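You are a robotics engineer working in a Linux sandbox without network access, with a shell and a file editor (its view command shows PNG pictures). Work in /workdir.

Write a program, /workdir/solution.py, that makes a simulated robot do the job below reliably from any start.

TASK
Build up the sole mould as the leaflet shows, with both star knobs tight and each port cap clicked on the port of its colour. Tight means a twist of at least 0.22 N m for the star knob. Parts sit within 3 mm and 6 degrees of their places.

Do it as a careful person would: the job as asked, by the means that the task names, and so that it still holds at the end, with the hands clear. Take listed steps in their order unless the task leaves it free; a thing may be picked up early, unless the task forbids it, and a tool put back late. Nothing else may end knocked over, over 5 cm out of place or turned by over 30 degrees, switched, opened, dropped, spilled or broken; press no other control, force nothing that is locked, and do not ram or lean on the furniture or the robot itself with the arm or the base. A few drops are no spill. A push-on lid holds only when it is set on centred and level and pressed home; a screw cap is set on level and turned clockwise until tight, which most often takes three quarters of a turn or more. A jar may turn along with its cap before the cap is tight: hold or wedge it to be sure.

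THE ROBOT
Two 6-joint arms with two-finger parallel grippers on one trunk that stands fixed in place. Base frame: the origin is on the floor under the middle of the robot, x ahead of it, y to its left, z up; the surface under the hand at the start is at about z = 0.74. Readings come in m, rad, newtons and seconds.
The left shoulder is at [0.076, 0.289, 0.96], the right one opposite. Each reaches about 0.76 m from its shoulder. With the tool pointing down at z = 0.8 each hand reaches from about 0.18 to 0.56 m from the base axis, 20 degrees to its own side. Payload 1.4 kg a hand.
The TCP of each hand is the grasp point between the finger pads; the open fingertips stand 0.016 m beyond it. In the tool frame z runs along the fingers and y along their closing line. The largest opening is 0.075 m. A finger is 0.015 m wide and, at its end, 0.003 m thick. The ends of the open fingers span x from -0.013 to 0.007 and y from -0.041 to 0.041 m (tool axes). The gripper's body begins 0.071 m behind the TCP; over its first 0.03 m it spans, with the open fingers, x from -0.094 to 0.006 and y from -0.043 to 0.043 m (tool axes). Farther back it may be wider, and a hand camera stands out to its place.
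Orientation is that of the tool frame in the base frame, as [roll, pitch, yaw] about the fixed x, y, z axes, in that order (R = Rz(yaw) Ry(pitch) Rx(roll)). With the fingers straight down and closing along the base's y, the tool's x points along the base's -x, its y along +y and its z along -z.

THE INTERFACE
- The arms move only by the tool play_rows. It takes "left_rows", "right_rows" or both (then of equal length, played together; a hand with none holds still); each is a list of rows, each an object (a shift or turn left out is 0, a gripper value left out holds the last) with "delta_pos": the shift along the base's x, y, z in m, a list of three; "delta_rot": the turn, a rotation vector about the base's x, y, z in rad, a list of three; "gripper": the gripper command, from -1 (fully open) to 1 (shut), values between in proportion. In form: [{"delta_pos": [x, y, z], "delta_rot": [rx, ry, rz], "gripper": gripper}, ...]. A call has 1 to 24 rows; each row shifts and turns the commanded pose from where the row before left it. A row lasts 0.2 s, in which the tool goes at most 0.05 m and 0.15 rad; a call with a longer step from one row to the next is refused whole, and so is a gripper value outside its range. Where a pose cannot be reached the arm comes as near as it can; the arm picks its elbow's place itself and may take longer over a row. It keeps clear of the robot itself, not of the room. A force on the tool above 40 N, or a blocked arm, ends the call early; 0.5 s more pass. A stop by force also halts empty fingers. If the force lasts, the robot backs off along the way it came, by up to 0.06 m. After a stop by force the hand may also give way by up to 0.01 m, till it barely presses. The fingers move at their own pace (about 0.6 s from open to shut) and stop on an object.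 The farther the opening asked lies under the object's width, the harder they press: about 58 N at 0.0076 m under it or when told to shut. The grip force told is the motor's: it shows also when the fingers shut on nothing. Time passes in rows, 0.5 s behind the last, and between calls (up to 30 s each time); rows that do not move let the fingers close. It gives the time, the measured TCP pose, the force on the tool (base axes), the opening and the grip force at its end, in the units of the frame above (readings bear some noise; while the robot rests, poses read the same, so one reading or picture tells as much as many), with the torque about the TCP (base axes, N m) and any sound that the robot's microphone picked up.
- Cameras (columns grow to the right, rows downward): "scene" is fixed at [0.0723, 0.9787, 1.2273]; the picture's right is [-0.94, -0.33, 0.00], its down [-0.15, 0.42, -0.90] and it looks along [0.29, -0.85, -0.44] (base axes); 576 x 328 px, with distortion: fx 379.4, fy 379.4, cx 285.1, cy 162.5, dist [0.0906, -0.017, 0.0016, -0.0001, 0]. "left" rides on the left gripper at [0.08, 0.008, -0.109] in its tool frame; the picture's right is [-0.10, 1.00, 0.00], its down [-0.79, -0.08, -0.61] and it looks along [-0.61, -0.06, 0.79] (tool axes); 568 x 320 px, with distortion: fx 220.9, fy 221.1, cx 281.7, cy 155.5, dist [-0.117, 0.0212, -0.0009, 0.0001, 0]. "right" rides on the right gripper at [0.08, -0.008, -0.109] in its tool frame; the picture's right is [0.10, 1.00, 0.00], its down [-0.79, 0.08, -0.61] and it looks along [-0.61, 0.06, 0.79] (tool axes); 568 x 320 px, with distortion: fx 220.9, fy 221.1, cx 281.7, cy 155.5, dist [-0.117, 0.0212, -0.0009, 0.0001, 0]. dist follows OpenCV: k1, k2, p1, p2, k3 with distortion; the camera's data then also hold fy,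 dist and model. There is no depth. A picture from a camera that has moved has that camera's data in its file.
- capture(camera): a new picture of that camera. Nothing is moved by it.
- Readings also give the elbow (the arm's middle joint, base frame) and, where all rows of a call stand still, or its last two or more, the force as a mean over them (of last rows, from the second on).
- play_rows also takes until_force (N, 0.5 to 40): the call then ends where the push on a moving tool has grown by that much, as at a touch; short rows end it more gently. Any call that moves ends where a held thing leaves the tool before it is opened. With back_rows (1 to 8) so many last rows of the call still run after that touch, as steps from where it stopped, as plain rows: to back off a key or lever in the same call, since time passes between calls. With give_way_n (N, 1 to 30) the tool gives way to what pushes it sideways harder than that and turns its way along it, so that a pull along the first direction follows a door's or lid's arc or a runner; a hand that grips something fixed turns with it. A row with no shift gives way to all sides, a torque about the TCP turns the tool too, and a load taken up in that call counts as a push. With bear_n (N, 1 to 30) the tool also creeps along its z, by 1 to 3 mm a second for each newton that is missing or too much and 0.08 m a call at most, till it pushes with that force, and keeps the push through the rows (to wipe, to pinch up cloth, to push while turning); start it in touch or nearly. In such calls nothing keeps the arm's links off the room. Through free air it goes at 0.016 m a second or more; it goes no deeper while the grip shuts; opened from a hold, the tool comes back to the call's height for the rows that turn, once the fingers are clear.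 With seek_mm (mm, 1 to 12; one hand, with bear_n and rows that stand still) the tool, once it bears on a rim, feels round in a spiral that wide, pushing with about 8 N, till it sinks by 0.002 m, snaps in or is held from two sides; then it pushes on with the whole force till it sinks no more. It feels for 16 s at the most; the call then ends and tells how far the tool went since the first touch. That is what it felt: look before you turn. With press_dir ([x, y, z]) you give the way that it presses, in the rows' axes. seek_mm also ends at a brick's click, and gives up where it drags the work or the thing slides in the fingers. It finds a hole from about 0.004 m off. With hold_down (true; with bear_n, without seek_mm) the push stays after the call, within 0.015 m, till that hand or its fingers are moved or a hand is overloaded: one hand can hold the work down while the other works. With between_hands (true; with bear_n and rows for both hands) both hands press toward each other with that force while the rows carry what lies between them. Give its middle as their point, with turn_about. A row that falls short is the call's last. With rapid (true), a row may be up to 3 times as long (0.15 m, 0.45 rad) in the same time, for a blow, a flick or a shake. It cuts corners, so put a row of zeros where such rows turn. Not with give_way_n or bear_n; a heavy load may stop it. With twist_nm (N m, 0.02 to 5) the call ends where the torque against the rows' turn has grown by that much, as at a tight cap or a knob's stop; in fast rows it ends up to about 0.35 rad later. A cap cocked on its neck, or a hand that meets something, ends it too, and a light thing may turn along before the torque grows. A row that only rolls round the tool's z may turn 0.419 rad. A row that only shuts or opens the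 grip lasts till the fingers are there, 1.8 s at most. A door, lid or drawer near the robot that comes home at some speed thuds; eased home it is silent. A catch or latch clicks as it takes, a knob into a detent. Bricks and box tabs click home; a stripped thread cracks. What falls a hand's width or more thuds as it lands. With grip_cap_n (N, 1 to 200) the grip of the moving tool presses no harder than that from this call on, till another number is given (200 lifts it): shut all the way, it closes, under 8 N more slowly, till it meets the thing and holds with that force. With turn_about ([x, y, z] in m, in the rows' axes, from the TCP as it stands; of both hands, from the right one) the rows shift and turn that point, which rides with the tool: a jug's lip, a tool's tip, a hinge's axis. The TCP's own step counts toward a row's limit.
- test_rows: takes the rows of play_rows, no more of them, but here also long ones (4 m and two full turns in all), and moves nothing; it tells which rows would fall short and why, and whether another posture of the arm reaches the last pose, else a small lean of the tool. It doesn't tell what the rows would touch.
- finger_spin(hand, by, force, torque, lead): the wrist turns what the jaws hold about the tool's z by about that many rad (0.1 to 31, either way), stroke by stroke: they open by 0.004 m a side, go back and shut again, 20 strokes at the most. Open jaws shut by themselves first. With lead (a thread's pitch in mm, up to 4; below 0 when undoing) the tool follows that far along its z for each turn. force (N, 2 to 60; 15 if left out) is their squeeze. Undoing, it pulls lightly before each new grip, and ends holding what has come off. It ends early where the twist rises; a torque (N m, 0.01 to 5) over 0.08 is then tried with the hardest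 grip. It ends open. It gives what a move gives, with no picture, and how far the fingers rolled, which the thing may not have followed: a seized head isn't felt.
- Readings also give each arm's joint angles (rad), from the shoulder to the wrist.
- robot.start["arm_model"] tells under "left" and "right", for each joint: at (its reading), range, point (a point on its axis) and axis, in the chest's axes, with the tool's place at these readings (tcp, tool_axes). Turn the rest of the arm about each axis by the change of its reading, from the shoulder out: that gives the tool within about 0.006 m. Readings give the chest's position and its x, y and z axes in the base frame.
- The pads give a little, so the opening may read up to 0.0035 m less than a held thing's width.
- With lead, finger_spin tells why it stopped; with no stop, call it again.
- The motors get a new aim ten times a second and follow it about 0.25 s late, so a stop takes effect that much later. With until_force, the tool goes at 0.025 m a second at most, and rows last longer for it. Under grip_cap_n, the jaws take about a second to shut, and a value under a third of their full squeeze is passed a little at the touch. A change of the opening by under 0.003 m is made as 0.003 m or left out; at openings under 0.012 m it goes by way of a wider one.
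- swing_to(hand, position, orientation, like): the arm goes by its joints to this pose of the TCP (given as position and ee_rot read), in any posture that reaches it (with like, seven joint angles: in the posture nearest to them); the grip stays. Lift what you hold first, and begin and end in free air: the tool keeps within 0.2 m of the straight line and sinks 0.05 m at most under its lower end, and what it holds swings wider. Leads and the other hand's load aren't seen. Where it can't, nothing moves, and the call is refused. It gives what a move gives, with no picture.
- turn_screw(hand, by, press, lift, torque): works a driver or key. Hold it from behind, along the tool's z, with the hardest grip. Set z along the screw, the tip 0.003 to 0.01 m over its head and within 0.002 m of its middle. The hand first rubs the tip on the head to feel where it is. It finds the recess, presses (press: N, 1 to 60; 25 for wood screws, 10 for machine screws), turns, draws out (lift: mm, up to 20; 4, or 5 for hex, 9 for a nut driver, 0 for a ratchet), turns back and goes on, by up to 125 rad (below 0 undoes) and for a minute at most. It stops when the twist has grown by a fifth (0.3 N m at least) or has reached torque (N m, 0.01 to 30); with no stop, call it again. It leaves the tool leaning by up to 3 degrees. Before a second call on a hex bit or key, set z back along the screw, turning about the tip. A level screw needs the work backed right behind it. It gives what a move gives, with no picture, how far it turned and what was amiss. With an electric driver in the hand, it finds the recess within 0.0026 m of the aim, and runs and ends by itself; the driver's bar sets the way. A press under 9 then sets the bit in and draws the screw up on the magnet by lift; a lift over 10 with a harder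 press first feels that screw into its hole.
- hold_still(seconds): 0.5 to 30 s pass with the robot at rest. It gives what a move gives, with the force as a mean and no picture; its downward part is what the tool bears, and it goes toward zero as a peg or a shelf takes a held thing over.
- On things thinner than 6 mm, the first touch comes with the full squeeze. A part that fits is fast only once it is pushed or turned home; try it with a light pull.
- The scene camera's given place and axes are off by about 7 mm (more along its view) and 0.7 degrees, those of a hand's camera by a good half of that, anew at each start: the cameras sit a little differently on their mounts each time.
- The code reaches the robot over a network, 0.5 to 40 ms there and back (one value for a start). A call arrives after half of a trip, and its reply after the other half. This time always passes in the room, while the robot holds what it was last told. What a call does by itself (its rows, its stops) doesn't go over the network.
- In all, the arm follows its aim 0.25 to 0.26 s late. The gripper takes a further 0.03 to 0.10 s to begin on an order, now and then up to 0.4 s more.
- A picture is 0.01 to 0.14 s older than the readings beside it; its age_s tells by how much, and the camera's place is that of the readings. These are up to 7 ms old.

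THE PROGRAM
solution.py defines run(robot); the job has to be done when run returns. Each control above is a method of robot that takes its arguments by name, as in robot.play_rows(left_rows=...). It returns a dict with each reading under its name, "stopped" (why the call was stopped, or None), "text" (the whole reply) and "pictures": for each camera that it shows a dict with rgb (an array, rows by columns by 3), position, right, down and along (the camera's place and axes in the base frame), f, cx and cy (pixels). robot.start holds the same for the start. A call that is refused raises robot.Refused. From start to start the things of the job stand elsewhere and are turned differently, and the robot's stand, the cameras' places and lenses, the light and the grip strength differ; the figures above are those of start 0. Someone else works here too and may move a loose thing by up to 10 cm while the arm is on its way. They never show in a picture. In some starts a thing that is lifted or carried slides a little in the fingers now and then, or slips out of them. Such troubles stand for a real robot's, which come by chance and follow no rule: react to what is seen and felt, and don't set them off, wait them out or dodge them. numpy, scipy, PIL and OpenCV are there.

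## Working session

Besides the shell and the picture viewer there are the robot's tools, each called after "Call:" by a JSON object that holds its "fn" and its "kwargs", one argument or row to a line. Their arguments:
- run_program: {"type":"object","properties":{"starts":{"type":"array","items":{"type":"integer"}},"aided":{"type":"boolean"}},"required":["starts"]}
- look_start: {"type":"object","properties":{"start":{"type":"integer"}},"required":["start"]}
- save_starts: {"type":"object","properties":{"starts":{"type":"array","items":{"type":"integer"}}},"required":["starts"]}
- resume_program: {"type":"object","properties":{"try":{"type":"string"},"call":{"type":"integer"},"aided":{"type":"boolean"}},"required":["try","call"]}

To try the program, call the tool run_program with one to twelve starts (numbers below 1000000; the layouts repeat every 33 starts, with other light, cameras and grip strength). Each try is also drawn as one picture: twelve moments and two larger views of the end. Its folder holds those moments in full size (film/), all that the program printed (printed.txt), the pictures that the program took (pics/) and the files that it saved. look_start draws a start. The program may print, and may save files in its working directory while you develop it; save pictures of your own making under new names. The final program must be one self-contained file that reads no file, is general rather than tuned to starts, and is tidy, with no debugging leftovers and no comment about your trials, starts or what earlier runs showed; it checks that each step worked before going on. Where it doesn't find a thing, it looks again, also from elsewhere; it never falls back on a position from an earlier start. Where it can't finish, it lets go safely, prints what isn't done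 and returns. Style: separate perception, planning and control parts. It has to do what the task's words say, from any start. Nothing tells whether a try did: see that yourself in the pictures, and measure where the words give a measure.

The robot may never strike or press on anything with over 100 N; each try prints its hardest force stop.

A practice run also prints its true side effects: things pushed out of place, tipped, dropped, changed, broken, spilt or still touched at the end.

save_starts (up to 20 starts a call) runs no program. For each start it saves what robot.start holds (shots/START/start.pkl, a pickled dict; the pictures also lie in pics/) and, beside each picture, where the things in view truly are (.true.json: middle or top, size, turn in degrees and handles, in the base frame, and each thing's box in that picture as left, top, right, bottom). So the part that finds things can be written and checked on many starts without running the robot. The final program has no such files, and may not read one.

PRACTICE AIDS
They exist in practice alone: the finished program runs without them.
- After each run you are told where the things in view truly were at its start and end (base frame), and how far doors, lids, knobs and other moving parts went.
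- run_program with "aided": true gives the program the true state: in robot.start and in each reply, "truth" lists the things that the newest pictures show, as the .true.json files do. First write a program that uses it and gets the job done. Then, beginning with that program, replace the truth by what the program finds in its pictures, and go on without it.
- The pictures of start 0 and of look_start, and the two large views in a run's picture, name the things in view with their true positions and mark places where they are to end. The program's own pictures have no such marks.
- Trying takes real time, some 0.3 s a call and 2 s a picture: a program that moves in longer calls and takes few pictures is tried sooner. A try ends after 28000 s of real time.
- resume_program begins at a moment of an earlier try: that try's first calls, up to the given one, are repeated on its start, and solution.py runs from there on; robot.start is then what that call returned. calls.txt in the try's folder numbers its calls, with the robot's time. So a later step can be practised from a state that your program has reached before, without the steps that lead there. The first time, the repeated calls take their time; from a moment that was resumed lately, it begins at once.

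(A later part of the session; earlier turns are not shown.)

View /workdir/v/a.png

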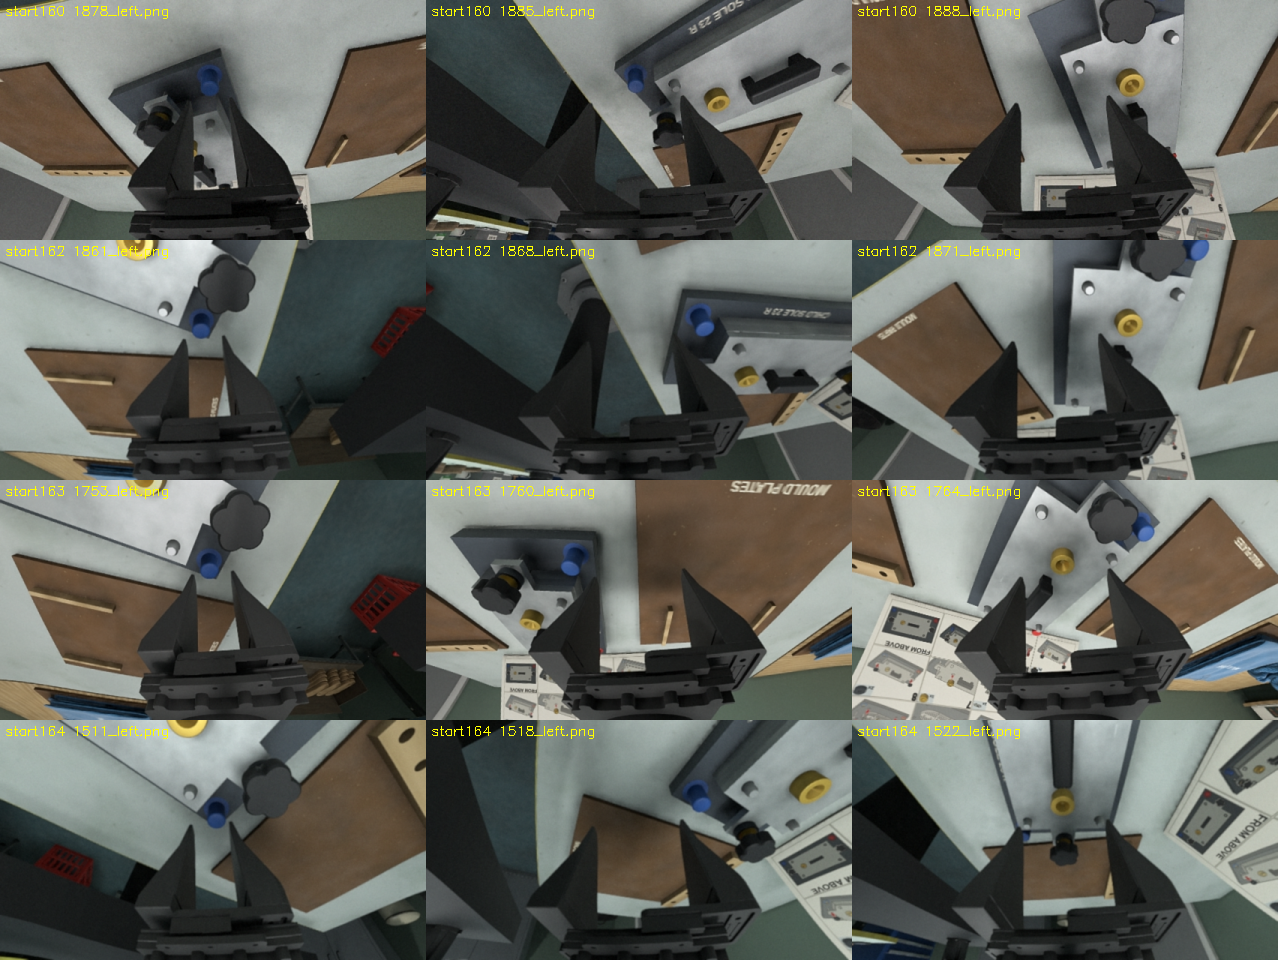

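```bash
cd /workdir; ls; for d in runs/066_*; do echo $d $(stat -c %y $d/pics | cut -c12-19) $(stat -c %y $d/printed.txt | cut -c12-19) $(ls -tr $d/pics | head -1) $(stat -c %y $d/pics/$(ls -tr $d/pics | head -1) | cut -c12-19); done; ls runs | tail -30; grep -n "def bear" -A45 src/*.py | cut -d- -f3- | head -120
```

```text
__pycache__
a1.py
a10.py
a11.py
a12.py
a13.py
a2.py
a3.py
a4.py
a5.py
a6.py
a7.py
a8.py
a9.py
b0.pkl
b1_1.pkl
b1_2.2.pkl
b_.py
base_rect.png
build.sh
cal_008_start15.pkl
cal_008_start18.pkl
cal_008_start5.pkl
colours.pkl
dev.py
devrun.py
e1.py
e2.py
e3.py
e4.py
e5.py
e6.py
e7.py
e8.py
ed1.py
ed10.py
ed11.py
ed12.py
ed2.py
ed3.py
ed4.py
ed5.py
ed6.py
ed7.py
ed8.py
ed9.py
ef.py
ex1.py
ex2.py
ex3.py
ex4.py
ex5.py
ex6.py
ex7.py
final.py
final_063.py
final_066.py
geo.py
hs.py
hs1.pkl
hs2.pkl
kin.py
kv.py
lastpics.py
lg.sh
m1.py
m10.py
m11.py
m12.py
m13.py
m14.py
m15.py
m16.py
m2.py
m3.py
m4.py
m5.py
m6.py
m7.py
m8.py
m9.py
mont.py
nm.sh
pics
plt.py
pv.py
qv.py
release.py
rt.py
runs
seq31.pkl
shots
sl.py
sol.py
solution.py
src
src_old1
src_old10
src_old11
src_old12
src_old2
src_old3
src_old4
src_old5
src_old6
src_old7
src_old8
src_old9
start0
stub.py
sub.py
t1.py
t2.py
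t3.py
t4.py
t5.py
t6.py
t6.txt
t7.py
t8.py
trk.py
u1.py
u2.py
u3.py
u4.py
up.py
v
w1.py
w2.py
w3.py
w4.py
w5.py
w6.py
w7.py
w8.py
w9.py
wrap.py
x1.py
y1.py
y10.py
y11.py
y12.py
y13.py
y14.py
y15.py
y2.py
y3.py
y4.py
y5.py
y6.py
y7.py
y8.py
y9.py
z1.py
z2.py
z3.py
z4.py
z5.py
z6.py
z7.py
z8.py
runs/066_start135 06:57:14 06:57:15 998_right.png 00:00:00
runs/066_start139 07:56:10 07:56:22 997_right.png 00:00:00
runs/066_start141 06:59:50 06:59:52 998_left.png 00:00:00
runs/066_start143 06:55:00 06:55:02 997_left.png 00:00:00
runs/066_start156 06:57:48 06:57:50 998_left.png 00:00:00
runs/066_start157 07:12:24 07:12:27 998_left.png 00:00:00
runs/066_start159 07:00:50 07:00:52 991_left.png 00:00:00
runs/066_start160 07:03:19 07:03:21 980_right.png 00:00:00
runs/066_start161 06:57:40 06:57:43 999_right.png 00:00:00
runs/066_start162 07:07:41 07:07:43 999_left.png 00:00:00
runs/066_start163 07:02:25 07:02:27 997_left.png 00:00:00
runs/066_start164 06:54:22 06:54:24 997_left.png 00:00:00
060_start105
061_start105
062_start105
063_start113
063_start114
063_start115
063_start116
063_start118
063_start119
063_start120
063_start121
063_start122
063_start132
063_start138
063_start158
064_start115
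064_start138
065_start138
066_start135
066_start139
066_start141
066_start143
066_start156
066_start157
066_start159
066_start160
066_start161
066_start162
066_start163
066_start164
src/e_scene.py:130:    def bears(self, kind, T, margin):
        """Whether a part in that pose lies on the relief, neither in it nor above it, give or take a margin."""
        corners = apply(T, kind.corners)
        heights = self.at(corners + np.c_[circle(0, 0, margin, 8), np.zeros(8)][:, None])
        gap = corners[:, 2] - heights
        return gap.min() < kind.props[0] + 3 * MM and gap.max(0).min() > (-9 if kind.radius > .02 else -3) * MM

    def levels(self, points):
        """The heights under some points, the most frequent first, without the rare ones."""
        heights, counts = np.unique(self.at(points), return_counts=True)
        return [float(heights[k]) for k in np.argsort(-counts)[:3] if counts[k] > .04 * len(points)]


class Part:
    """One part of the mould. Its pose is None while it is not known; once seated it follows the base."""

    def __init__(self, kind):
        self.name, self.kind = kind, KINDS[kind]
        self.pose = self.spot = self.seat = self.hand = self.grasp = None
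        self.down = None        # the way of its weight in the tool frame when it was last seen held

    @property
    def loose(self):
        return self.pose is not None and self.seat is None and not self.hand

    @property
    def missing(self):
        return self.pose is None and self.seat is None and not self.hand

    def lay(self, T):
        self.pose, self.spot = T, apply(T, self.kind.middle)


class Probe:
    """Scores many places of a part at once against one picture, by its edges and its paint."""

    def __init__(self, view, kind, point, surroundings):
        self.view, self.kind, self.blockers = view, kind, view.blockers + surroundings
        reach = np.array(list(itertools.product((-1, 1), repeat=3))) * (kind.radius + .015)
        image, self.corner = view.crop(view.project(point + reach), 2)
        self.paint = np.float32(likeness(image / view.white, kind.paint))

    def scores(self, T, shifts):
        edges = Edges(self.view, self.kind.shape, T, self.blockers)
        body = apply(T, self.kind.body[::1 + len(self.kind.body) // 14])
        body = body[self.view.shows(body, self.blockers)]

src/g_control.py:142:    def bear(self, T, push=0., at=None, stride=3 * MM):
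        """Moves the aim to a pose, and beyond it for a push; the push counts from when the arm was last free."""
        start, self.aim = self.posture if self.aim is None else self.aim, self.wound(T, (0, 0, -push), at)
        step, = self.steps_between([start, self.aim])
        count = 1 + int(max(norm(step[:3]) / stride, norm(step[3:]) / min(.08, 10 * stride)))
        return self.play([step / count] * count)

    def lower(self, T, at, force, floor=-np.inf):
        """Lowers the tool towards a pose, or to a floor above it. Gives the height that is left, measured at a point.

        While it sticks it pushes harder, up to the force that a function allows at that height.
        """
        point, push = apply(inv(T), at), 0
        height = apply(self.tool, point)[2] - at[2]
        while height > floor + MM:
            stopped = self.bear(shift(z=max(height - 7 * MM, floor - MM, -3 * MM)) @ T, push, at)
            before, height = height, apply(self.tool, point)[2] - at[2]
            self.note(f'    lower {push:.0f} N', show(difference(self.tool @ shift(*point), T @ shift(*point))), stopped or self.exerts(at)[2].round(1))
            if stopped or before - height < MM and push >= force(height):
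                break
            push += (2 + push / 4) * (before - height < MM)
        return height

    def stir(self, T, at, bias):
        """Lowers the tool to a pose while it pushes this way and that, so that no rim holds the work up.

        The pushes act at a point and lean towards a bias, which is the last of them. Where it sticks, it bears down.
        """
        point, ways = apply(inv(T), at), self.STIRS
        height, stalls = apply(self.tool, point)[2] - at[2], 0
        while height > MM and stalls < 4:
            drops, push = np.maximum(height - np.linspace(2, 10, len(ways)) * MM, -3 * MM), (0, 0, -2 * stalls)
            self.wind([self.wound(shift(z=z) @ T, bias + way + push, at + (0, 0, height))
                       for z, way in zip(drops, ways)])
            before, height = height, apply(self.tool, point)[2] - at[2]
            stalls += before - height < 2.5 * MM
            self.note('    stir', show(difference(self.tool @ shift(*point), T @ shift(*point))), self.aim is not None and self.exerts(at)[:3].round(1))
        self.wind([self.wound(shift(z=height + z) @ T, force, at)
                   for z, force in ((0, 1.5 * bias), (-2 * MM, bias), (-2 * MM, 0 * bias))])

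    def rub(self, T, at):
        """Pushes this way and that while it bears down lightly, so that the work drops off any small ledge."""
        self.wind([self.wound(shift(z=-2 * MM) @ T, way + (0, 0, -2), at) for way in (*self.STIRS, np.zeros(3))])

    def wind(self, aims):
        """Moves the aim through some postures, and dwells at each."""
```

```bash
cd /workdir; sed -n 335,420p src/h_job.py; tail -30 runs/066_start139/calls.txt; wc -l runs/066_start139/calls.txt
```

```text
        T = self.held_pose(part)
        corners = apply(T, part.kind.corners)
        T = shift(z=(self.scene.relief().at(corners) - corners[:, 2]).max()) @ T
        self.arms[part.hand].lower(T @ part.grasp.tool, apply(T, part.kind.middle), lambda height: 0)
        self.let_go(part)

    def free_hand(self, part):
        """Puts a part on a free spot, or else on whatever lies below. If it has slipped out, takes note of where."""
        arm = self.arms[part.hand]
        for way in (self.set_aside, self.set_aside, self.set_below):
            if part.hand and arm.holds:
                with contextlib.suppress(Trouble):
                    way(part)
        if part.hand:
            spot = apply(self.held_pose(part), part.kind.middle)
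            part.pose, part.hand, part.spot = None, None, np.r_[spot[:2], self.scene.relief().at(spot) + .01]
            arm.open(arm.width + 12 * MM)
            arm.lift(20 * MM)

    # ---- fitting a part ----------------------------------------------------------------------------

    def insert(self, part, step, seat):
        """Brings a held part onto its seat, given in the base's frame. Tells whether it went there."""
        arm, scene, heavy = self.arms[part.hand], self.scene, part.kind.mass > 0
        self.travel(part.hand, shift(z=step.hover) @ scene.base @ seat @ part.grasp.tool)
        self.check_grasp(part)
        entered = 0
        for aim in AIMS:
            arm.line(shift(z=step.entry + 8 * MM) @ scene.base @ seat @ part.grasp.tool, 5 * MM)
            seen = self.check_grasp(part) @ seat
            T = shift(*apply(turn(2, yaw_of(arm.tool)), (*aim, 0))) @ seen
            above = shift(z=step.entry + 2.5 * MM) @ T @ part.grasp.tool
            if arm.settle(above, .4 * MM, 4) > 4 * MM:
                self.note('  stuck over seat', show(difference(arm.tool, above)))
                break
            self.note('  over seat', show(difference(self.held_pose(part), shift(z=step.entry) @ T)))
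            arm.snapped = False
            height = arm.lower(T @ part.grasp.tool, apply(T, part.kind.middle),
                               lambda height: 0 if height < 0 else 2 if heavy else 4,
                               step.engaged - 2 * MM if heavy else step.release or -np.inf)
            if part.name == 'knob':
                fitted = self.start_thread(part, shift(z=height) @ T)
            elif part.name.endswith('cap'):
                fitted = height < step.engaged and self.click_on(part, T)
            else:
                fitted = height < step.engaged and (not heavy or self.work_down(part, step, seen))
            if fitted and part.name == 'collar':
                arm.rub(T @ part.grasp.tool, apply(T, part.kind.middle))
            self.note('  fitted', fitted, round(height * 1e3, 1))
            if fitted:
                return True
            arm.bear(shift(z=step.entry + 5 * MM) @ T @ part.grasp.tool, stride=5 * MM)
            entered += height < step.engaged
            if entered > 2:
                break
            if height > step.engaged and not heavy and 3 * MM < abs(step.entry - MM - height) < 8 * MM:
                self.note('  corrected')
                self.correct_grasp(part, .7 * (step.entry - MM - height))
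        arm.bear(shift(z=step.hover) @ scene.base @ seat @ part.grasp.tool, stride=5 * MM)
        scene.mishaps.append(scene.base @ seat @ part.grasp.tool)
        return False

    def work_down(self, part, step, T):
        """Takes a ring or the plate down its pins; a ring is kept to the outside. Tells whether it lies flat."""
        arm, outward = self.arms[part.hand], T[:3, 1] * np.sign(step.seat[1, 3])
        for _ in range(4):
            arm.stir(T @ part.grasp.tool, apply(T, part.kind.middle), 2 * outward)
            self.check_grasp(part)
            held = self.held_pose(part)
            height = (apply(held, part.kind.middle) - apply(T, part.kind.middle))[2]
            self.note('  worked down', round(height * 1e3, 1), show(difference(held, T)))
            if height < 2.5 * MM and lean_of(held) < 1.8 * DEG:
                return True
            arm.bear(shift(z=min(height + 10 * MM, step.engaged - 3 * MM)) @ T @ part.grasp.tool)
        return False

    def click_on(self, part, T):
        """Pushes a cap home until it is heard to snap. Tells whether it is fast."""
        arm, at = self.arms[part.hand], apply(T, part.kind.middle)
        for push in CAP_PUSHES:
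            if arm.snapped or arm.bear(shift(z=-MM) @ T @ part.grasp.tool, push, at):
                break
            self.note(f'    push {push}', arm.snapped, arm.reply[part.hand + '_wrist_force'], show(difference(self.held_pose(part), T)))
        return arm.snapped or arm.is_held_down()

    def start_thread(self, part, T):
2805 3616.1 s play_rows
2806 3617.6 s play_rows
2807 3619.1 s play_rows
2808 3620.6 s play_rows
2809 3621.7 s play_rows
2810 3627.1 s play_rows
2811 3632.2 s play_rows
2812 3637.5 s play_rows
2813 3642.8 s play_rows
2814 3643.9 s play_rows
2815 3645.8 s play_rows
2816 3651.3 s play_rows
2817 3652.0 s play_rows
2818 3653.3 s play_rows
2819 3658.7 s play_rows
2820 3661.2 s play_rows
2821 3662.0 s play_rows
2822 3662.7 s play_rows
2823 3662.7 s capture
2824 3663.9 s play_rows
2825 3665.0 s play_rows
2826 3666.1 s play_rows
2827 3667.3 s play_rows
2828 3668.4 s play_rows
2829 3669.1 s play_rows
2830 3670.0 s play_rows
2831 3670.9 s play_rows
2832 3672.2 s play_rows
2833 3673.2 s play_rows
2834 3675.9 s play_rows
2834 runs/066_start139/calls.txt
```

```bash
cd /workdir; cat build.sh; ls -t *.py *.sh | head -12; ls src; echo ---; cat src/z*.py 2>/dev/null | head -120; echo ---; head -30 runs/064_start115/printed.txt; ls runs/064_start115 runs/065_start138; sed -n 60,142p src/g_control.py
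```

```text
#!/bin/bash
cd /workdir; cat src/*.py > sol.py
final_066.py
solution.py
final.py
ex7.py
t8.py
sol.py
rt.py
devrun.py
lastpics.py
final_063.py
ex6.py
t7.py
a_geometry.py
b_robot.py
c_mould.py
d_vision.py
e_scene.py
f_planning.py
g_control.py
h_job.py
---
---
runs/064_start115:
calls.txt
film
film.png
kept.pkl
log.txt
pics
printed.txt
snap94.pkl
solution.py
texts.txt

runs/065_start138:
calls.txt
film
film.png
kept.pkl
log.txt
pics
printed.txt
snap101.pkl
snap336.pkl
snap420.pkl
solution.py
texts.txt
    def play(self, steps, opening=None, **options):
        """Plays steps (shift, rotation vector) as rows. Tells why it stopped early, if it did."""
        rows = [{'delta_pos': (step[:3] / count).tolist(), 'delta_rot': (step[3:] / count).tolist()} for step in steps
                for count in [1 + int(max(norm(step[:3]) / .049, norm(step[3:]) / .148))] for _ in range(count)]
        if opening is not None:
            rows[0]['gripper'] = float(1 - 2 * min(opening, OPEN) / OPEN)
        for first in range(0, len(rows), 24):
            try:
                self.reply = self.robot.play_rows(**{self.hand + '_rows': rows[first:first + 24]}, **options)
            except self.robot.Refused as refusal:
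                raise Trouble(f'a move was refused: {refusal}') from refusal
            self.snapped |= any(sound in self.reply['text'].partition('heard:')[2] for sound in ('snap', 'click'))
            if self.reply['stopped']:
                self.aim = None
            self.check_hold()
            if self.reply['stopped']:
                return self.reply['stopped']
        return None

    def check_hold(self):
        if self.holds and (self.width < 2 * MM or 'left the tool' in (self.reply['stopped'] or '')):
            self.hold(None)
            raise Trouble('the part has slipped out')
        if self.holds and self.width < self.held_width - 5 * MM:
            self.hold(self.load)
            raise Trouble('the part has turned in the fingers')

    # ---- in free air -----------------------------------------------------------------------

    def follow(self, postures, pace=1., opening=None):
        """Goes along straight lines in joint space through some postures."""
        postures, self.aim = [self.posture, *postures], None
        fine = np.vstack([np.linspace(a, b, 2 + int(norm(b - a) / .05))[:-1] for a, b in zip(postures, postures[1:])]
                         + [postures[-1]])
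        moves = np.array(self.steps_between(fine))
        times = np.r_[0, np.cumsum(np.maximum(norm(moves[:, :3]) / .046, norm(moves[:, 3:]) / .14) / pace + 1e-9)]
        at = np.linspace(0, times[-1], 2 + int(times[-1]))
        timed = np.array([np.interp(at, times, column) for column in fine.T]).T
        stopped = self.play(self.steps_between(timed), opening)
        if stopped:
            raise Blocked(f'the {self.hand} arm was stopped: {stopped}')

    def steps_between(self, postures):
        poses = [self.linkage.frames(q)[-1] for q in postures]
        return [difference(b, a) for a, b in zip(poses, poses[1:])]

    def lift(self, height):
        self.follow([self.linkage.raised(self.posture, height)], .3)

    def line(self, T, stride=15 * MM):
        """Goes straight to a pose."""
        self.aim = None
        self.bear(T, stride=stride)
        self.aim = None

    def withdraw(self, height):
        """Goes straight up, or as nearly so as the arm's reach allows."""
        try:
            self.line(shift(z=height) @ self.tool, 10 * MM)
        except Trouble:
            self.lift(height)

    def settle(self, T, tolerance=.5 * MM, tries=3):
        """Corrects the tool's place until it is near a pose; its height matters less. Gives the miss that is left."""
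        misses = [np.inf, np.inf]
        for _ in range(tries + 1):
            miss = difference(T, self.tool)
            misses.append(norm(miss[:3] * (1, 1, .3)))
            stuck = misses[-1] > max(4 * MM, .8 * misses[-3])
            if misses[-1] < tolerance and norm(miss[3:]) < tolerance / .07 or stuck or len(misses) > tries + 2:
                break
            self.line(displaced(self.tool, .75 * miss))
        return misses[-1]

    # ---- in touch ----------------------------------------------------------------------------

    def wound(self, T, force, at=None):
        """The aim that holds the tool at a pose while it exerts a force at a point."""
        q = self.posture_for(T)
        twists = self.linkage.twists(self.calibration.true_frames(self.hand, q, 0))
        return q + np.r_[force, np.cross(T[:3, 3] if at is None else at, force)] @ twists / self.STIFFNESS

    def bear(self, T, push=0., at=None, stride=3 * MM):
```

```bash
cd /workdir; grep -n capture runs/066_start139/calls.txt | awk '{printf "%s ",$1} END{print ""}' | tr ' ' '\n' | awk '$1>1450' | tr '\n' ' '; echo; ls runs/066_start139; ls runs/066_start139/pics | awk -F_ '$1>1450 && $1<1900' | sort -n | tr '\n' ' '; sed -n 481,600p src/h_job.py
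```

```text
5:5 9:9 16:16 20:20 23:23 26:26 29:29 33:33 37:37 41:41 44:44 47:47 51:51 54:54 57:57 60:60 63:63 67:67 71:71 75:75 78:78 81:81 85:85 88:88 91:91 95:95 99:99 147:147 150:150 154:154 158:158 163:163 171:171 174:174 178:178 191:191 204:204 211:211 224:224 228:228 232:232 239:239 243:243 246:246 260:260 275:275 279:279 283:283 286:286 290:290 298:298 302:302 305:305 318:318 331:331 346:346 350:350 354:354 359:359 364:364 373:373 378:378 381:381 393:393 396:396 400:400 404:404 409:409 419:419 422:422 425:425 439:439 444:444 449:449 453:453 456:456 463:463 466:466 469:469 485:485 490:490 495:495 499:499 503:503 510:510 515:515 518:518 529:529 541:541 554:554 572:572 576:576 579:579 583:583 586:586 595:595 599:599 604:604 607:607 620:620 632:632 645:645 660:660 664:664 666:666 671:671 675:675 678:678 681:681 688:688 692:692 695:695 711:711 717:717 721:721 724:724 728:728 731:731 738:738 742:742 745:745 761:761 767:767 772:772 776:776 779:779 782:782 791:791 794:794 797:797 811:811 816:816 820:820 825:825 829:829 833:833 842:842 846:846 849:849 863:863 867:867 870:870 874:874 879:879 886:886 891:891 894:894 911:911 915:915 920:920 924:924 928:928 935:935 939:939 943:943 955:955 971:971 975:975 977:977 980:980 983:983 986:986 992:992 1452:1452 1460:1460 1465:1465 1479:1479 1482:1482 1487:1487 1496:1496 1499:1499 1504:1504 1507:1507 1519:1519 1546:1546 1558:1558 1570:1570 1582:1582 1593:1593 1604:1604 1617:1617 1630:1630 1642:1642 1655:1655 1658:1658 1663:1663 1670:1670 1674:1674 1677:1677 1705:1705 1718:1718 1748:1748 1775:1775 1788:1788 1791:1791 1796:1796 1805:1805 1809:1809 1812:1812 1838:1838 1863:1863 1893:1893 1906:1906 1909:1909 1914:1914 1923:1923 1928:1928 1931:1931 1959:1959 1986:1986 2014:2014 2027:2027 2030:2030 2034:2034 2042:2042 2045:2045 2048:2048 2079:2079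 2110:2110 2140:2140 2158:2158 2161:2161 2165:2165 2175:2175 2178:2178 2181:2181 2218:2218 2250:2250 2283:2283 2300:2300 2304:2304 2309:2309 2319:2319 2324:2324 2327:2327 2339:2339 2365:2365 2377:2377 2404:2404 2431:2431 2445:2445 2448:2448 2452:2452 2459:2459 2462:2462 2474:2474 2478:2478 2483:2483 2491:2491 2496:2496 2500:2500 2516:2516 2520:2520 2523:2523 2533:2533 2537:2537 2540:2540 2565:2565 2591:2591 2603:2603 2615:2615 2628:2628 2639:2639 2651:2651 2678:2678 2691:2691 2694:2694 2698:2698 2707:2707 2711:2711 2715:2715 2747:2747 2760:2760 2790:2790 2823:2823 
calls.txt
film
film.png
pics
printed.txt
solution.py
1453_left.json 1453_left.png 1458_left.json 1458_left.png 1467_left.json 1467_left.png 1470_left.json 1470_left.png 1474_left.json 1474_left.png 1494_left.json 1494_left.png 1498_left.json 1498_left.png 1502_right.json 1502_right.png 1506_right.json 1506_right.png 1509_right.json 1509_right.png 1512_right.json 1512_right.png 1516_right.json 1516_right.png 1524_right.json 1524_right.png 1529_right.json 1529_right.png 1544_right.json 1544_right.png 1547_right.json 1547_right.png 1552_left.json 1552_left.png 1561_left.json 1561_left.png 1564_left.json 1564_left.png 1569_left.json 1569_left.png 1572_left.json 1572_left.png 1584_left.json 1584_left.png 1611_left.json 1611_left.png 1623_left.json 1623_left.png 1636_left.json 1636_left.png 1648_left.json 1648_left.png 1659_left.json 1659_left.png 1670_left.json 1670_left.png 1683_left.json 1683_left.png 1696_left.json 1696_left.png 1708_left.json 1708_left.png 1721_left.json 1721_left.png 1724_left.json 1724_left.png 1729_right.json 1729_right.png 1736_right.json 1736_right.png 1741_right.json 1741_right.png 1744_right.json 1744_right.png 1772_right.json 1772_right.png 1785_right.json 1785_right.png 1816_right.json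 1816_right.png 1843_right.json 1843_right.png 1856_right.json 1856_right.png 1859_right.json 1859_right.png 1864_left.json 1864_left.png 1873_left.json 1873_left.png 1877_left.json 1877_left.png 1880_left.json 1880_left.png             raise Trouble(f'no way to take the {part.name} to its seat')
        self.note(part.name, hand, f'tight {tight} cost {cost:.1f} tilt {np.arccos(-(T @ grasp.tool)[2, 2]) / DEG:.0f} touch {grasp.touch * 1e3}')
        self.grip(part, hand, T, grasp)
        return route

    def secure(self, part, step):
        """Moves a part that could roll off the table to a safer spot."""
        with contextlib.suppress(*FAULTS):
            if self.inspect(part, part.spot) and self.scene.is_precarious(part):
                self.take(part, step)
                self.pick_up(part)
        if part.hand:
            self.free_hand(part)

    def carry(self, part, step):
        """Takes a part one stage on its way: onto its seat, or to a spot where it can be taken better."""
        route, offset = self.take(part, step), difference(part.pose, self.scene.base @ step.seat)[:3]
        on_seat = norm(offset[:2]) < 5 * MM and offset[2] < step.entry + 4 * MM
        if step.fastened and on_seat and self.arms[part.hand].is_held_down():
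            return self.leave_fastened(part, step, np.clip(offset[2], 0, step.entry))
        self.pick_up(part)
        at_seat, T = route.put(part.hand, part.grasp)
        if not at_seat:
            return self.set_down(part, T)
        seat = step.seat @ inv(route.seat) @ T
        if not self.insert(part, step, seat):
            raise Trouble(f'the {part.name} does not go in')
        if part.name == 'knob':
            return self.leave_fastened(part, step, step.entry)
        self.let_go(part, pressing=part.name == 'collar')
        return self.check_seat(part, step, seat, self.view_seat(part, step, seat))

    def leave_fastened(self, part, step, height):
        """Lets go of a part that has held against a pull. A knob may be that high up its stud."""
        self.let_go(part)
        part.seat = shift(z=height * (part.name == 'knob')) @ step.seat

    def install(self, part, step):
        """Seats a part, in as many stages and tries as it takes."""
        self.scene.mishaps, self.scene.voids, self.scene.unseen = [], [], []
        for _ in range(12):
            try:
                if part.hand:
                    self.free_hand(part)
                self.locate(part, step)
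                if part.seat is None and (self.disturbed or self.scene.snags):
                    self.take_stock()
                elif part.seat is None:
                    self.carry(part, step)
            except Lost:
                raise
            except FAULTS as fault:
                print(f'Trying anew: {fault}.')
            if part.seat is not None:
                return
        raise Trouble(f'the {part.name} does not go onto its seat')

    def review(self, part, step):
        """Looks again at a part that was seated, and seats it anew if it has been disturbed."""
        part.lay(self.scene.pose_of(part))
        part.seat = None
        self.install(part, step)

    # ---- clamping ----------------------------------------------------------------------------------

    def turn_knob(self, part, turns):
        """Gives a knob some clockwise turns, stroke by stroke. Tells whether it got tight before that."""
        hand, first, span = Planner(self.scene, part).stroke(part.kind, self.scene.base @ part.seat)
        arm, opening, left, tight = self.arms[hand], part.kind.grips[0][1] + GAP, 2 * np.pi * turns, False
        self.travel(hand, shift(z=HOVER) @ self.scene.base @ part.seat @ first, opening)
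        seen = self.look(hand).base
        base = self.scene.base if seen is None else seen
        while left > 0 and not tight:
            angle = min(span, left + TURN_LAG)
            rows = int(np.ceil(angle / STROKE_STEP - 1e-6))
            stroke = [base @ part.seat @ turn(2, -a) @ first for a in np.linspace(0, angle, 1 + rows)]
            arm.line(shift(z=3 * MM) @ stroke[0])
            arm.settle(stroke[0], .7 * MM)
            if abs(arm.close() - part.kind.grips[0][1]) > 6 * MM:
                arm.open(opening)
                break
            turned, tight = arm.twist(stroke[1:], KNOB_TORQUE)
            self.note('  stroke', round(turned / DEG), tight, arm.width, arm.reply[hand + '_moment'][2])
            left = left - max(turned, STROKE_STEP) if angle == span else 0
            part.seat = shift(z=-turned / (2 * np.pi) * KNOB_PITCH) @ part.seat
            arm.bear(arm.tool)
            arm.open(opening)
            if left > 0 and not tight:
                arm.follow([arm.posture_for(shift(z=3 * MM) @ T) for T in stroke[::-1]])
        arm.withdraw(HOVER)
        return tight

    def screw_down(self, part, step, turns=None):
        """Gives a knob some turns, or else makes it tight. After a failure it is looked at and tried anew."""
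        for _ in range(4):
            with contextlib.suppress(Trouble):
                tight = self.turn_knob(part, turns or 8)
                height = part.seat[2, 3] - step.seat[2, 3]
                self.note('knob', tight, round(height * 1e3, 1))
                if (height < step.entry - (turns - 1) * KNOB_PITCH) if turns else tight and height < step.play:
                    return
            self.review(part, step)
        raise Trouble('a knob does not get tight')

    def clamp(self, heel, toe):
        """Tightens the knobs, each given with its step, in turn.

        A single knob levers the plate's far end up, and the loose sprue bush with it. So the heel's knob is run down
        until it just touches, before the toe's takes any load.
        """
        self.screw_down(*heel, turns=FREE_TURNS)
        for knob in (toe, heel, toe, heel):
            self.screw_down(*knob)

    # ---- the whole job -------------------------------------------------------------------------------

    def build(self):
        self.survey()
        for part, step in zip(self.scene.parts, STEPS):
            if self.scene.is_precarious(part):
```

```bash
cd /workdir; cat ex7.py; echo ----; cat devrun.py; echo ----; cat ex6.py; echo ---; grep -n "def is_held_down" -A22 src/g_control.py; sed -n 600,660p src/h_job.py; sed -n 1,58p src/g_control.py
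```

```text
from devrun import *
def main(robot,run,n,done,steps,spots={}):
    job=DevJob(robot,(run,n)); sc=job.scene
    for k in range(done): job.choose(STEPS[k]).seat=STEPS[k].seat
    job.to_do=STEPS[done:done+steps]
    for p in sc.parts:
        if p.seat is not None: job.done[p.name].append((p,min((x for x in STEPS if x.kind==p.name),key=lambda x:norm(x.seat[:2,3]-p.seat[:2,3]))))
    for name,spot in spots.items():
        p=max((p for p in sc.parts if p.name==name),key=lambda p:p.spot[1]); p.pose=None; p.spot=np.array(spot)
    for stage in (job.build,job.stand_clear):
        try: stage()
        except Exception as e: job.note(traceback.format_exc()[-900:]); print('STOP',repr(e)[:100])
----
"""Dev harness: logs calls and kept views."""
import sys,pickle,time,traceback,os,glob,re
os.environ['OMP_NUM_THREADS']=os.environ['OPENBLAS_NUM_THREADS']='1'
from sol import *
cv2.setNumThreads(1); Find.__new__.__defaults__=(0,); Grasp.__new__.__defaults__=(.075,)
np.set_printoptions(precision=1,suppress=True,linewidth=200)
TN={'heel':'heel insert','waist':'waist insert','toe':'toe insert','vent':'vent plug','pin':'guide pin','outer ring':'outer side ring','inner ring':'inner side ring','plate':'core plate','sprue':'sprue bush','collar':'clamp collar','knob':'star knob','red cap':'red port cap','blue cap':'blue port cap'}
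class Spy:
    def __init__(s,r): s.r=r; s.start=r.start; s.Refused=r.Refused; s.f=open('texts.txt','w'); s.n=0; s.truth=None; s.last=None
    def __getattr__(s,name):
        def f(**k):
            out=getattr(s.r,name)(**k); s.n+=1; s.truth=out.get('truth',s.truth)
            if name!='capture':
                s.last=out; h=k.get('hand') or ('left' if 'left_rows' in k else 'right')
                t=out['text']; t=' '.join(l for l in t.split('\n') if not l.startswith(('left_','right_','chest','clock','left joints allow','right joints allow')))
                s.f.write(f"{s.n} {name} {[(a,len(b) if a.endswith('rows') else b) for a,b in k.items()]} {out.get('stopped')} F{out.get(h+'_wrist_force')} M{out.get(h+'_moment')} w{out.get(h+'_grip_width')} q{out.get(h+'_joint angles')} | {t[:400]}\n"); s.f.flush()
            return out
        return f
class DevJob(Job):
    def __init__(s,robot,resume=None):
        s.spy=Spy(robot); s.spy.note=s.note; sys.modules['sol'].print=lambda t: s.note(t.replace('Trying anew: ',''),*([] if isinstance(sys.exc_info()[1],Trouble) else ['FAULT',traceback.format_exc()[-500:]])); s.out=open('log.txt','w'); s.k=open('kept.pkl','wb')
        if resume is None: Job.__init__(s,s.spy); return
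        run,n=resume; d=pickle.load(open(glob.glob(f'/workdir/runs/{run}*')[0]+f'/snap{n}.pkl','rb'))
        s.__dict__.update(d); s.spy.n=n; s.arms={h:Arm(s.spy,h,s.scene.calibration) for h in HANDS}
        for p in s.scene.parts: p.kind=KINDS[p.name]; p.grasp=None
        s.scene.mishaps=[]; s.scene.voids=[]; s.scene.snags=[]; s.scene.unseen=[]; s.disturbed=False
        s.to_do=STEPS[sum(p.seat is not None for p in s.scene.parts):]; s.survey=lambda:None
        s.done=defaultdict(list)
        for p in s.scene.parts:
            if p.seat is not None and p.name!=s.to_do[0].kind: s.done[p.name].append((p,min((x for x in STEPS if x.kind==p.name),key=lambda x:norm(x.seat[:2,3]-p.seat[:2,3]))))
    def note(s,*w): print(f'[{s.spy.n}]',*w,file=s.out,flush=True)
    def keep(s,*t): pickle.dump((s.spy.n,*t),s.k); s.k.flush()
    def snap(s,name=None):
        if name: pickle.dump(s.scene,open(name+'.pkl','wb'))
        else: pickle.dump({k:v for k,v in s.__dict__.items() if k not in('spy','out','k','arms','survey','done','to_do')},open(f'snap{s.spy.n}.pkl','wb')); s.note('snap')
    def check_grasp(s,part,*a):
        g0=part.grasp; r=Job.check_grasp(s,part,*a); tr=s.spy.truth
        if tr:
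            tr=tr['things'] if isinstance(tr,dict) else tr; T=s.held_pose(part); m=apply(T,part.kind.middle)
            c=[t for t in tr if t['name']==TN[part.name] and norm(t['centre']-m)<.04]; b=[t for t in tr if t['name']=='mould base']
            if b: s.spy.true_base=flat(*b[0]['centre'][:2],.762,b[0]['yaw']*DEG)
            B=s.spy.__dict__.get('true_base')
            if c and B is not None:
                t=min(c,key=lambda t:norm(t['centre']-m)); x=apply(s.scene.base@inv(B),t['centre'])
                s.note('      true-est (tool axes)',s.arms[part.hand].tool[:3,:3].T@(x-m)*1e3,'tilt',t['tilt'],'est',round(lean_of(T)/DEG,1))
                s.keep('truth',part.name,[],dict(g0=tuple(g0),doubt=a,centre=x,t=t,dyaw=yaw_of(s.scene.base@inv(B))))
        return r
    def install(s,part,step):
        s.snap(); s.note('STEP',[k for k,x in enumerate(STEPS) if x is step][0],step.kind,'t',s.spy.last and s.spy.last['clock'])
        Job.install(s,part,step); s.truly(step.kind)
    def truly(s,name):
        if not s.spy.truth: return
        s.spy.capture(camera='scene'); tr=s.spy.truth
        tr=tr['things'] if isinstance(tr,dict) else tr
        b=[t for t in tr if t['name']=='mould base']
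        if not b: return
        B=flat(*b[0]['centre'][:2],.762,b[0]['yaw']*DEG)
        for t in tr:
            x=apply(inv(B),t['centre'])*1e3
            if t['name']==TN[name] and abs(x[0])<140 and abs(x[1])<80: s.note('  TRUE',name,x,'z',(np.array(t['foot_top_z'])-.762)*1e3,'tilt',t['tilt'],'yaw',t['yaw']-b[0]['yaw'])
def guarded(job,f):
    try: f()
    except Exception: job.note(traceback.format_exc()[-700:]); print('EXC')
    job.snap('scene')
def full(robot,resume=None,steps=None):
    job=DevJob(robot,resume); t=time.time()
    if steps: job.to_do=job.to_do[:steps]
    for stage in (job.build,job.stand_clear):
        try: stage()
        except Exception as e: job.note(traceback.format_exc()[-900:]); print('STOP',repr(e)[:100])
    job.note('END',[s.kind for s in job.to_do],'real',round(time.time()-t),'cpu',round(time.process_time()),'MB',__import__('resource').getrusage(0).ru_maxrss//1024); print('left',len(job.to_do)); job.snap('scene')
----
from ex5 import *
def main(robot,trials=24):
    job,part,step,seat,hand=setup(robot,'057_start105',855,883,12); arm=job.arms[hand]; tips=[]; watch=[False]
    def tip(): return round((apply(inv(job.scene.base)@arm.tool,gripper_skin(round(arm.width,3)))[:,2].min()-.032)*1e3,1)
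    play=arm.play; last=[None]; 
    def g(steps,opening=None,**k):
        r=play(steps,opening,**k)
        if 1:
            s=state(job); key=s.get('sprue'),s['core'][:4]
            tips.append(f"{job.spy.n}:{tip()}")
            if key!=last[0]: print(tips[-3:],opening,len(steps),key); last[0]=key
        return r
    arm.play=g
    for k in range(10): job.spy.hold_still(seconds=30); print(state(job).get("sprue"))
    for k in range(trials):
        tips.clear(); watch[0]=True; ok=job.insert(part,step,seat); G=part.grasp.tool
        job.let_go(part,True); watch[0]=False; s=state(job)
        print(k,ok,f'c{apply(G,gripper_skin(.024))[:,2].min()*1e3:.1f} y{yaw_of(inv(job.scene.base)@arm.tool)/DEG:.0f}',s.get('clamp',[0]*3)[4:])
        if s.get('sprue',(0,0,0))[2]>798.5 or 'sprue' not in s: print('POP'); return
        part.lay(job.scene.base@step.seat); route=job.take(part,step); job.pick_up(part)
        at,T=route.put(part.hand,part.grasp); seat=step.seat@inv(route.seat)@T; assert at and part.hand==hand
---
205:    def is_held_down(self):
206-        """Whether the tool stays where it is under a light pull."""
207-        self.bear(self.tool)
208-        T = self.tool
209-        self.bear(shift(z=6 * MM) @ T, -2.)
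210-        risen = self.tool[2, 3] - T[2, 3]
211-        self.note('    pull', risen * 1e3, self.exerts(T[:3, 3])[2], self.reply[self.hand + '_wrist_force'])
212-        self.bear(T)
213-        return risen < 3.5 * MM
214-
215-    def exerts(self, at):
216-        """The force that the tool exerts, and its moment about a point."""
217-        twists = self.linkage.twists(self.calibration.true_frames(self.hand, self.posture, 0))
218-        return np.linalg.solve((adjoint(shift(*-at)) @ twists).T, self.STIFFNESS * (self.aim - self.posture))
219-
220-    # ---- fingers and camera --------------------------------------------------------------------
221-
222-    def hold(self, mass):
223-        """Takes note of a part of that mass between the fingers, or of none."""
224-        self.held_width, self.load, self.aim = None if mass is None else self.width, mass or 0., None
225-
226-    def open(self, width=OPEN):
227-        self.hold(None)
            if self.scene.is_precarious(part):
                self.secure(part, step)
        while self.to_do:
            name, done = self.to_do[0].kind, self.done
            for step in [step for step in self.to_do if step.kind == name]:
                done[name].append((self.choose(step), step))
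                self.install(*done[name][-1])
            if name == 'knob':
                self.clamp(*done[name])
            for part, step in done[REVIEWS.get(name)]:
                self.review(part, step)
            del self.to_do[:len(done[name])]

    def stand_clear(self):
        for part in self.scene.parts:
            if part.hand:
                self.free_hand(part)
        if self.working:
            self.arms[self.working].open(self.arms[self.working].width + 10 * MM)
        self.rest()


def run(robot):
    job = Job(robot)
    for stage in (job.build, job.stand_clear):
        try:
            stage()
        except (*FAULTS, robot.Refused) as fault:
            print(f'Stopped: {fault}.')
    print('Not done: ' + ', '.join(step.kind for step in job.to_do) if job.to_do else 'The mould is built up.')


# ======================================================================================
# Control
# ======================================================================================

class Blocked(Trouble):
    """A move through free air was stopped."""


def read_pose(reply, hand):
    return pose(Rotation.from_euler('xyz', reply[hand + '_ee_rot']).as_matrix(), reply[hand + '_position'])


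def picture_pose(picture):
    left, _, right = np.linalg.svd(np.array([picture['right'], picture['down'], picture['along']], float).T)
    return pose(left @ right, picture['position'])


class Arm:
    """Moves one arm in the calibrated frame.

    In free air, rows are worked out from the readings, which takes up the sag. In touch with the work
    the joints serve as springs: the arm keeps count of its aim, and the aim's lead over the readings
    both sets and tells the forces.
    """
    STIFFNESS = np.array([80., 80., 80., 10., 10., 10.])     # N m per rad
    STIRS = np.c_[circle(0, 0, 3, 8)[[0, 4, 2, 6, 1, 5, 3, 7]], np.zeros(8)]     # pushes to and fro, N

    def __init__(self, robot, hand, calibration):
        self.robot, self.hand, self.calibration = robot, hand, calibration
        self.linkage, self.reply = calibration.linkages[hand], robot.start
        self.load, self.held_width, self.aim, self.snapped = 0., None, None, False

    def note(self, *words):
        self.robot.note(*words)

    @property
    def posture(self):
        return self.linkage.angles(read_pose(self.reply, self.hand), stretch=1.)

    @property
    def tool(self):
        return self.calibration.tool(self.hand, self.posture, self.load)

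    @property
    def width(self):
        return self.reply[self.hand + '_grip_width']

    @property
    def holds(self):
        return self.held_width is not None

    def posture_for(self, T):
        q = self.calibration.angles(self.hand, T, self.load)
        if not np.isfinite(q).all():
            raise Trouble(f'out of reach for the {self.hand} arm')
        return q
```

```bash
cd /workdir; sed -n 1440,1720p runs/066_start139/calls.txt | awk '{printf "%s %s %s | ", $1,$2,substr($4,1,4)} END{print ""}'; grep -h "push [0-9]" runs/0[3-6]*/log.txt 2>/dev/null | awk '{print $1,$2,$3,$4}' | head -20; ls runs/*/log.txt | tail -30
```

```text
1440 1825.5 play | 1441 1826.3 play | 1442 1826.3 capt | 1443 1831.9 play | 1444 1832.6 play | 1445 1832.6 capt | 1446 1834.5 play | 1447 1835.3 play | 1448 1835.3 capt | 1449 1843.2 play | 1450 1843.9 play | 1451 1844.6 play | 1452 1844.6 capt | 1453 1845.6 play | 1454 1846.7 play | 1455 1847.6 play | 1456 1848.3 play | 1457 1849.3 play | 1458 1850.8 play | 1459 1851.5 play | 1460 1851.5 capt | 1461 1857.0 play | 1462 1857.7 play | 1463 1858.4 play | 1464 1859.1 play | 1465 1859.1 capt | 1466 1860.3 play | 1467 1861.2 play | 1468 1862.1 play | 1469 1863.0 play | 1470 1864.0 play | 1471 1864.9 play | 1472 1865.8 play | 1473 1866.5 play | 1474 1867.5 play | 1475 1868.5 play | 1476 1869.8 play | 1477 1871.6 play | 1478 1872.4 play | 1479 1872.4 capt | 1480 1875.9 play | 1481 1876.6 play | 1482 1876.7 capt | 1483 1880.6 play | 1484 1885.2 play | 1485 1885.9 play | 1486 1886.6 play | 1487 1886.6 capt | 1488 1887.8 play | 1489 1888.9 play | 1490 1889.7 play | 1491 1890.5 play | 1492 1891.2 play | 1493 1892.1 play | 1494 1893.8 play | 1495 1894.5 play | 1496 1894.5 capt | 1497 1895.5 play | 1498 1896.3 play | 1499 1896.3 capt | 1500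 1897.4 play | 1501 1902.8 play | 1502 1906.4 play | 1503 1907.1 play | 1504 1907.1 capt | 1505 1908.3 play | 1506 1909.0 play | 1507 1909.0 capt | 1508 1909.8 play | 1509 1910.6 play | 1510 1911.3 play | 1511 1912.0 play | 1512 1913.1 play | 1513 1914.0 play | 1514 1915.0 play | 1515 1915.9 play | 1516 1917.2 play | 1517 1918.1 play | 1518 1918.8 play | 1519 1918.8 capt | 1520 1919.7 play | 1521 1920.4 play | 1522 1921.1 play | 1523 1921.8 play | 1524 1922.9 play | 1525 1923.8 play | 1526 1924.6 play | 1527 1925.5 play | 1528 1926.2 play | 1529 1927.1 play | 1530 1928.0 play | 1531 1928.8 play | 1532 1929.9 play | 1533 1931.0 play | 1534 1932.1 play | 1535 1933.2 play | 1536 1934.3 play | 1537 1935.5 play | 1538 1936.6 play | 1539 1937.7 play | 1540 1942.4 play | 1541 1944.1 play | 1542 1945.2 play | 1543 1946.4 play | 1544 1947.9 play | 1545 1948.6 play | 1546 1948.6 capt | 1547 1949.5 play | 1548 1950.2 play | 1549 1951.0 play | 1550 1951.7 play | 1551 1952.8 play | 1552 1953.7 play | 1553 1954.8 play | 1554 1955.7 play | 1555 1957.0 play | 1556 1958.0 play | 1557 1958.7 play | 1558 1958.7 capt | 1559 1959.5 play | 1560 1960.2 play | 1561 1960.9 play | 1562 1961.6 play | 1563 1962.8 play | 1564 1963.7 play | 1565 1964.6 play | 1566 1965.6 play | 1567 1966.9 play | 1568 1967.7 play | 1569 1968.4 play | 1570 1968.4 capt | 1571 1969.2 play | 1572 1969.9 play | 1573 1970.6 play | 1574 1971.3 play | 1575 1972.5 play | 1576 1973.2 play | 1577 1974.1 play | 1578 1975.0 play | 1579 1976.3 play | 1580 1977.1 play | 1581 1977.8 play | 1582 1977.8 capt | 1583 1978.6 play | 1584 1979.3 play | 1585 1980.0 play | 1586 1981.2 play | 1587 1982.1 play | 1588 1983.0 play | 1589 1983.9 play | 1590 1985.2 play | 1591 1986.1 play | 1592 1986.8 play | 1593 1986.9 capt | 1594 1987.7 play |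 1595 1988.4 play | 1596 1989.1 play | 1597 1990.2 play | 1598 1991.2 play | 1599 1992.1 play | 1600 1993.0 play | 1601 1994.3 play | 1602 1995.0 play | 1603 1995.7 play | 1604 1995.8 capt | 1605 1996.5 play | 1606 1997.3 play | 1607 1998.0 play | 1608 1998.7 play | 1609 1999.8 play | 1610 2000.5 play | 1611 2001.5 play | 1612 2002.5 play | 1613 2003.8 play | 1614 2004.7 play | 1615 2005.4 play | 1616 2006.2 play | 1617 2006.2 capt | 1618 2006.9 play | 1619 2007.7 play | 1620 2008.4 play | 1621 2009.1 play | 1622 2010.2 play | 1623 2011.1 play | 1624 2012.1 play | 1625 2013.0 play | 1626 2014.3 play | 1627 2015.2 play | 1628 2015.9 play | 1629 2016.7 play | 1630 2016.7 capt | 1631 2017.5 play | 1632 2018.2 play | 1633 2018.9 play | 1634 2020.0 play | 1635 2020.9 play | 1636 2021.8 play | 1637 2022.8 play | 1638 2024.1 play | 1639 2025.4 play | 1640 2029.0 play | 1641 2029.7 play | 1642 2029.7 capt | 1643 2030.9 play | 1644 2032.0 play | 1645 2033.0 play | 1646 2033.9 play | 1647 2034.8 play | 1648 2035.7 play | 1649 2036.4 play | 1650 2037.3 play | 1651 2038.2 play | 1652 2039.8 play | 1653 2041.0 play | 1654 2041.7 play | 1655 2041.7 capt | 1656 2045.6 play | 1657 2046.3 play | 1658 2046.3 capt | 1659 2051.3 play | 1660 2056.6 play | 1661 2057.4 play | 1662 2058.1 play | 1663 2058.1 capt | 1664 2059.1 play | 1665 2060.2 play | 1666 2060.9 play | 1667 2061.8 play | 1668 2063.3 play | 1669 2064.1 play | 1670 2064.1 capt | 1671 2069.5 play | 1672 2071.2 play | 1673 2071.9 play | 1674 2071.9 capt | 1675 2073.5 play | 1676 2074.3 play | 1677 2074.3 capt | 1678 2075.1 play | 1679 2075.8 play | 1680 2076.5 play | 1681 2077.2 play | 1682 2078.3 play | 1683 2079.2 play | 1684 2080.5 play | 1685 2081.6 play | 1686 2082.3 play | 1687 2083.4 play | 1688 2084.2 play | 1689 2085.8 play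 | 1690 2087.3 play | 1691 2088.8 play | 1692 2090.3 play | 1693 2091.8 play | 1694 2093.1 play | 1695 2094.7 play | 1696 2096.2 play | 1697 2101.6 play | 1698 2105.5 play | 1699 2110.8 play | 1700 2112.2 play | 1701 2113.7 play | 1702 2117.0 play | 1703 2120.1 play | 1704 2120.8 play | 1705 2120.8 capt | 1706 2121.6 play | 1707 2122.3 play | 1708 2123.1 play | 1709 2123.8 play | 1710 2124.9 play | 1711 2125.6 play | 1712 2126.7 play | 1713 2128.1 play | 1714 2129.8 play | 1715 2130.5 play | 1716 2131.2 play | 1717 2131.9 play | 1718 2131.9 capt | 1719 2132.7 play | 1720 2133.4 play | 
[1688] push 6 False
[1689] push 10 False
[1690] push 14 False
[1691] push 18 False
[1692] push 22 False
[1693] push 26 True
[1787] push 6 False
[1788] push 10 False
[1789] push 14 False
[1790] push 18 False
[1791] push 22 True
[1331] push 6 False
[1332] push 10 False
[1333] push 14 False
[1334] push 18 True
[1393] push 6 False
[1394] push 10 False
[1395] push 14 False
[1396] push 18 False
[1397] push 22 True
runs/054_start125/log.txt
runs/054_start126/log.txt
runs/054_start127/log.txt
runs/054_start128/log.txt
runs/054_start129/log.txt
runs/054_start130/log.txt
runs/054_start131/log.txt
runs/054_start99/log.txt
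runs/055_start125/log.txt
runs/056_start125/log.txt
runs/057_start101/log.txt
runs/057_start102/log.txt
runs/057_start103/log.txt
runs/057_start104/log.txt
runs/057_start105/log.txt
runs/057_start106/log.txt
runs/057_start107/log.txt
runs/057_start108/log.txt
runs/057_start109/log.txt
runs/057_start110/log.txt
runs/057_start111/log.txt
runs/057_start112/log.txt
runs/058_start105/log.txt
runs/059_start105/log.txt
runs/060_start105/log.txt
runs/061_start105/log.txt
runs/062_start105/log.txt
runs/064_start115/log.txt
runs/064_start138/log.txt
runs/065_start138/log.txt
```

```bash
cd /workdir; for d in runs/062_* runs/063_start13* runs/063_start115 runs/064_* runs/065_*; do echo $d $(stat -c %y $d/printed.txt | cut -c12-19) $(wc -l < $d/calls.txt); done; cat runs/0[4-6]*/log.txt | grep "push [0-9]* True" | awk '{print $3}' | sort -n | uniq -c; grep -l "push 38" runs/*/log.txt; grep -n "push\|fitted\|pull\|cap" runs/064_start115/log.txt | head -60; cat runs/064_start115/solution.py
```

```text
runs/062_start105 04:22:33 1666
runs/063_start132 05:26:54 1873
runs/063_start138 04:57:06 1138
runs/063_start115 05:25:27 1593
runs/064_start115 05:37:48 94
runs/064_start138 05:37:45 101
runs/065_start138 05:40:12 1465
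     15 14
     15 18
     11 22
     12 26
      2 30
runs/029_start11/log.txt
runs/036_start40/log.txt
import sys; sys.path.insert(0,'/workdir')
from devrun import *
def run(robot):
    job=DevJob(robot); job.survey(); job.snap()
```

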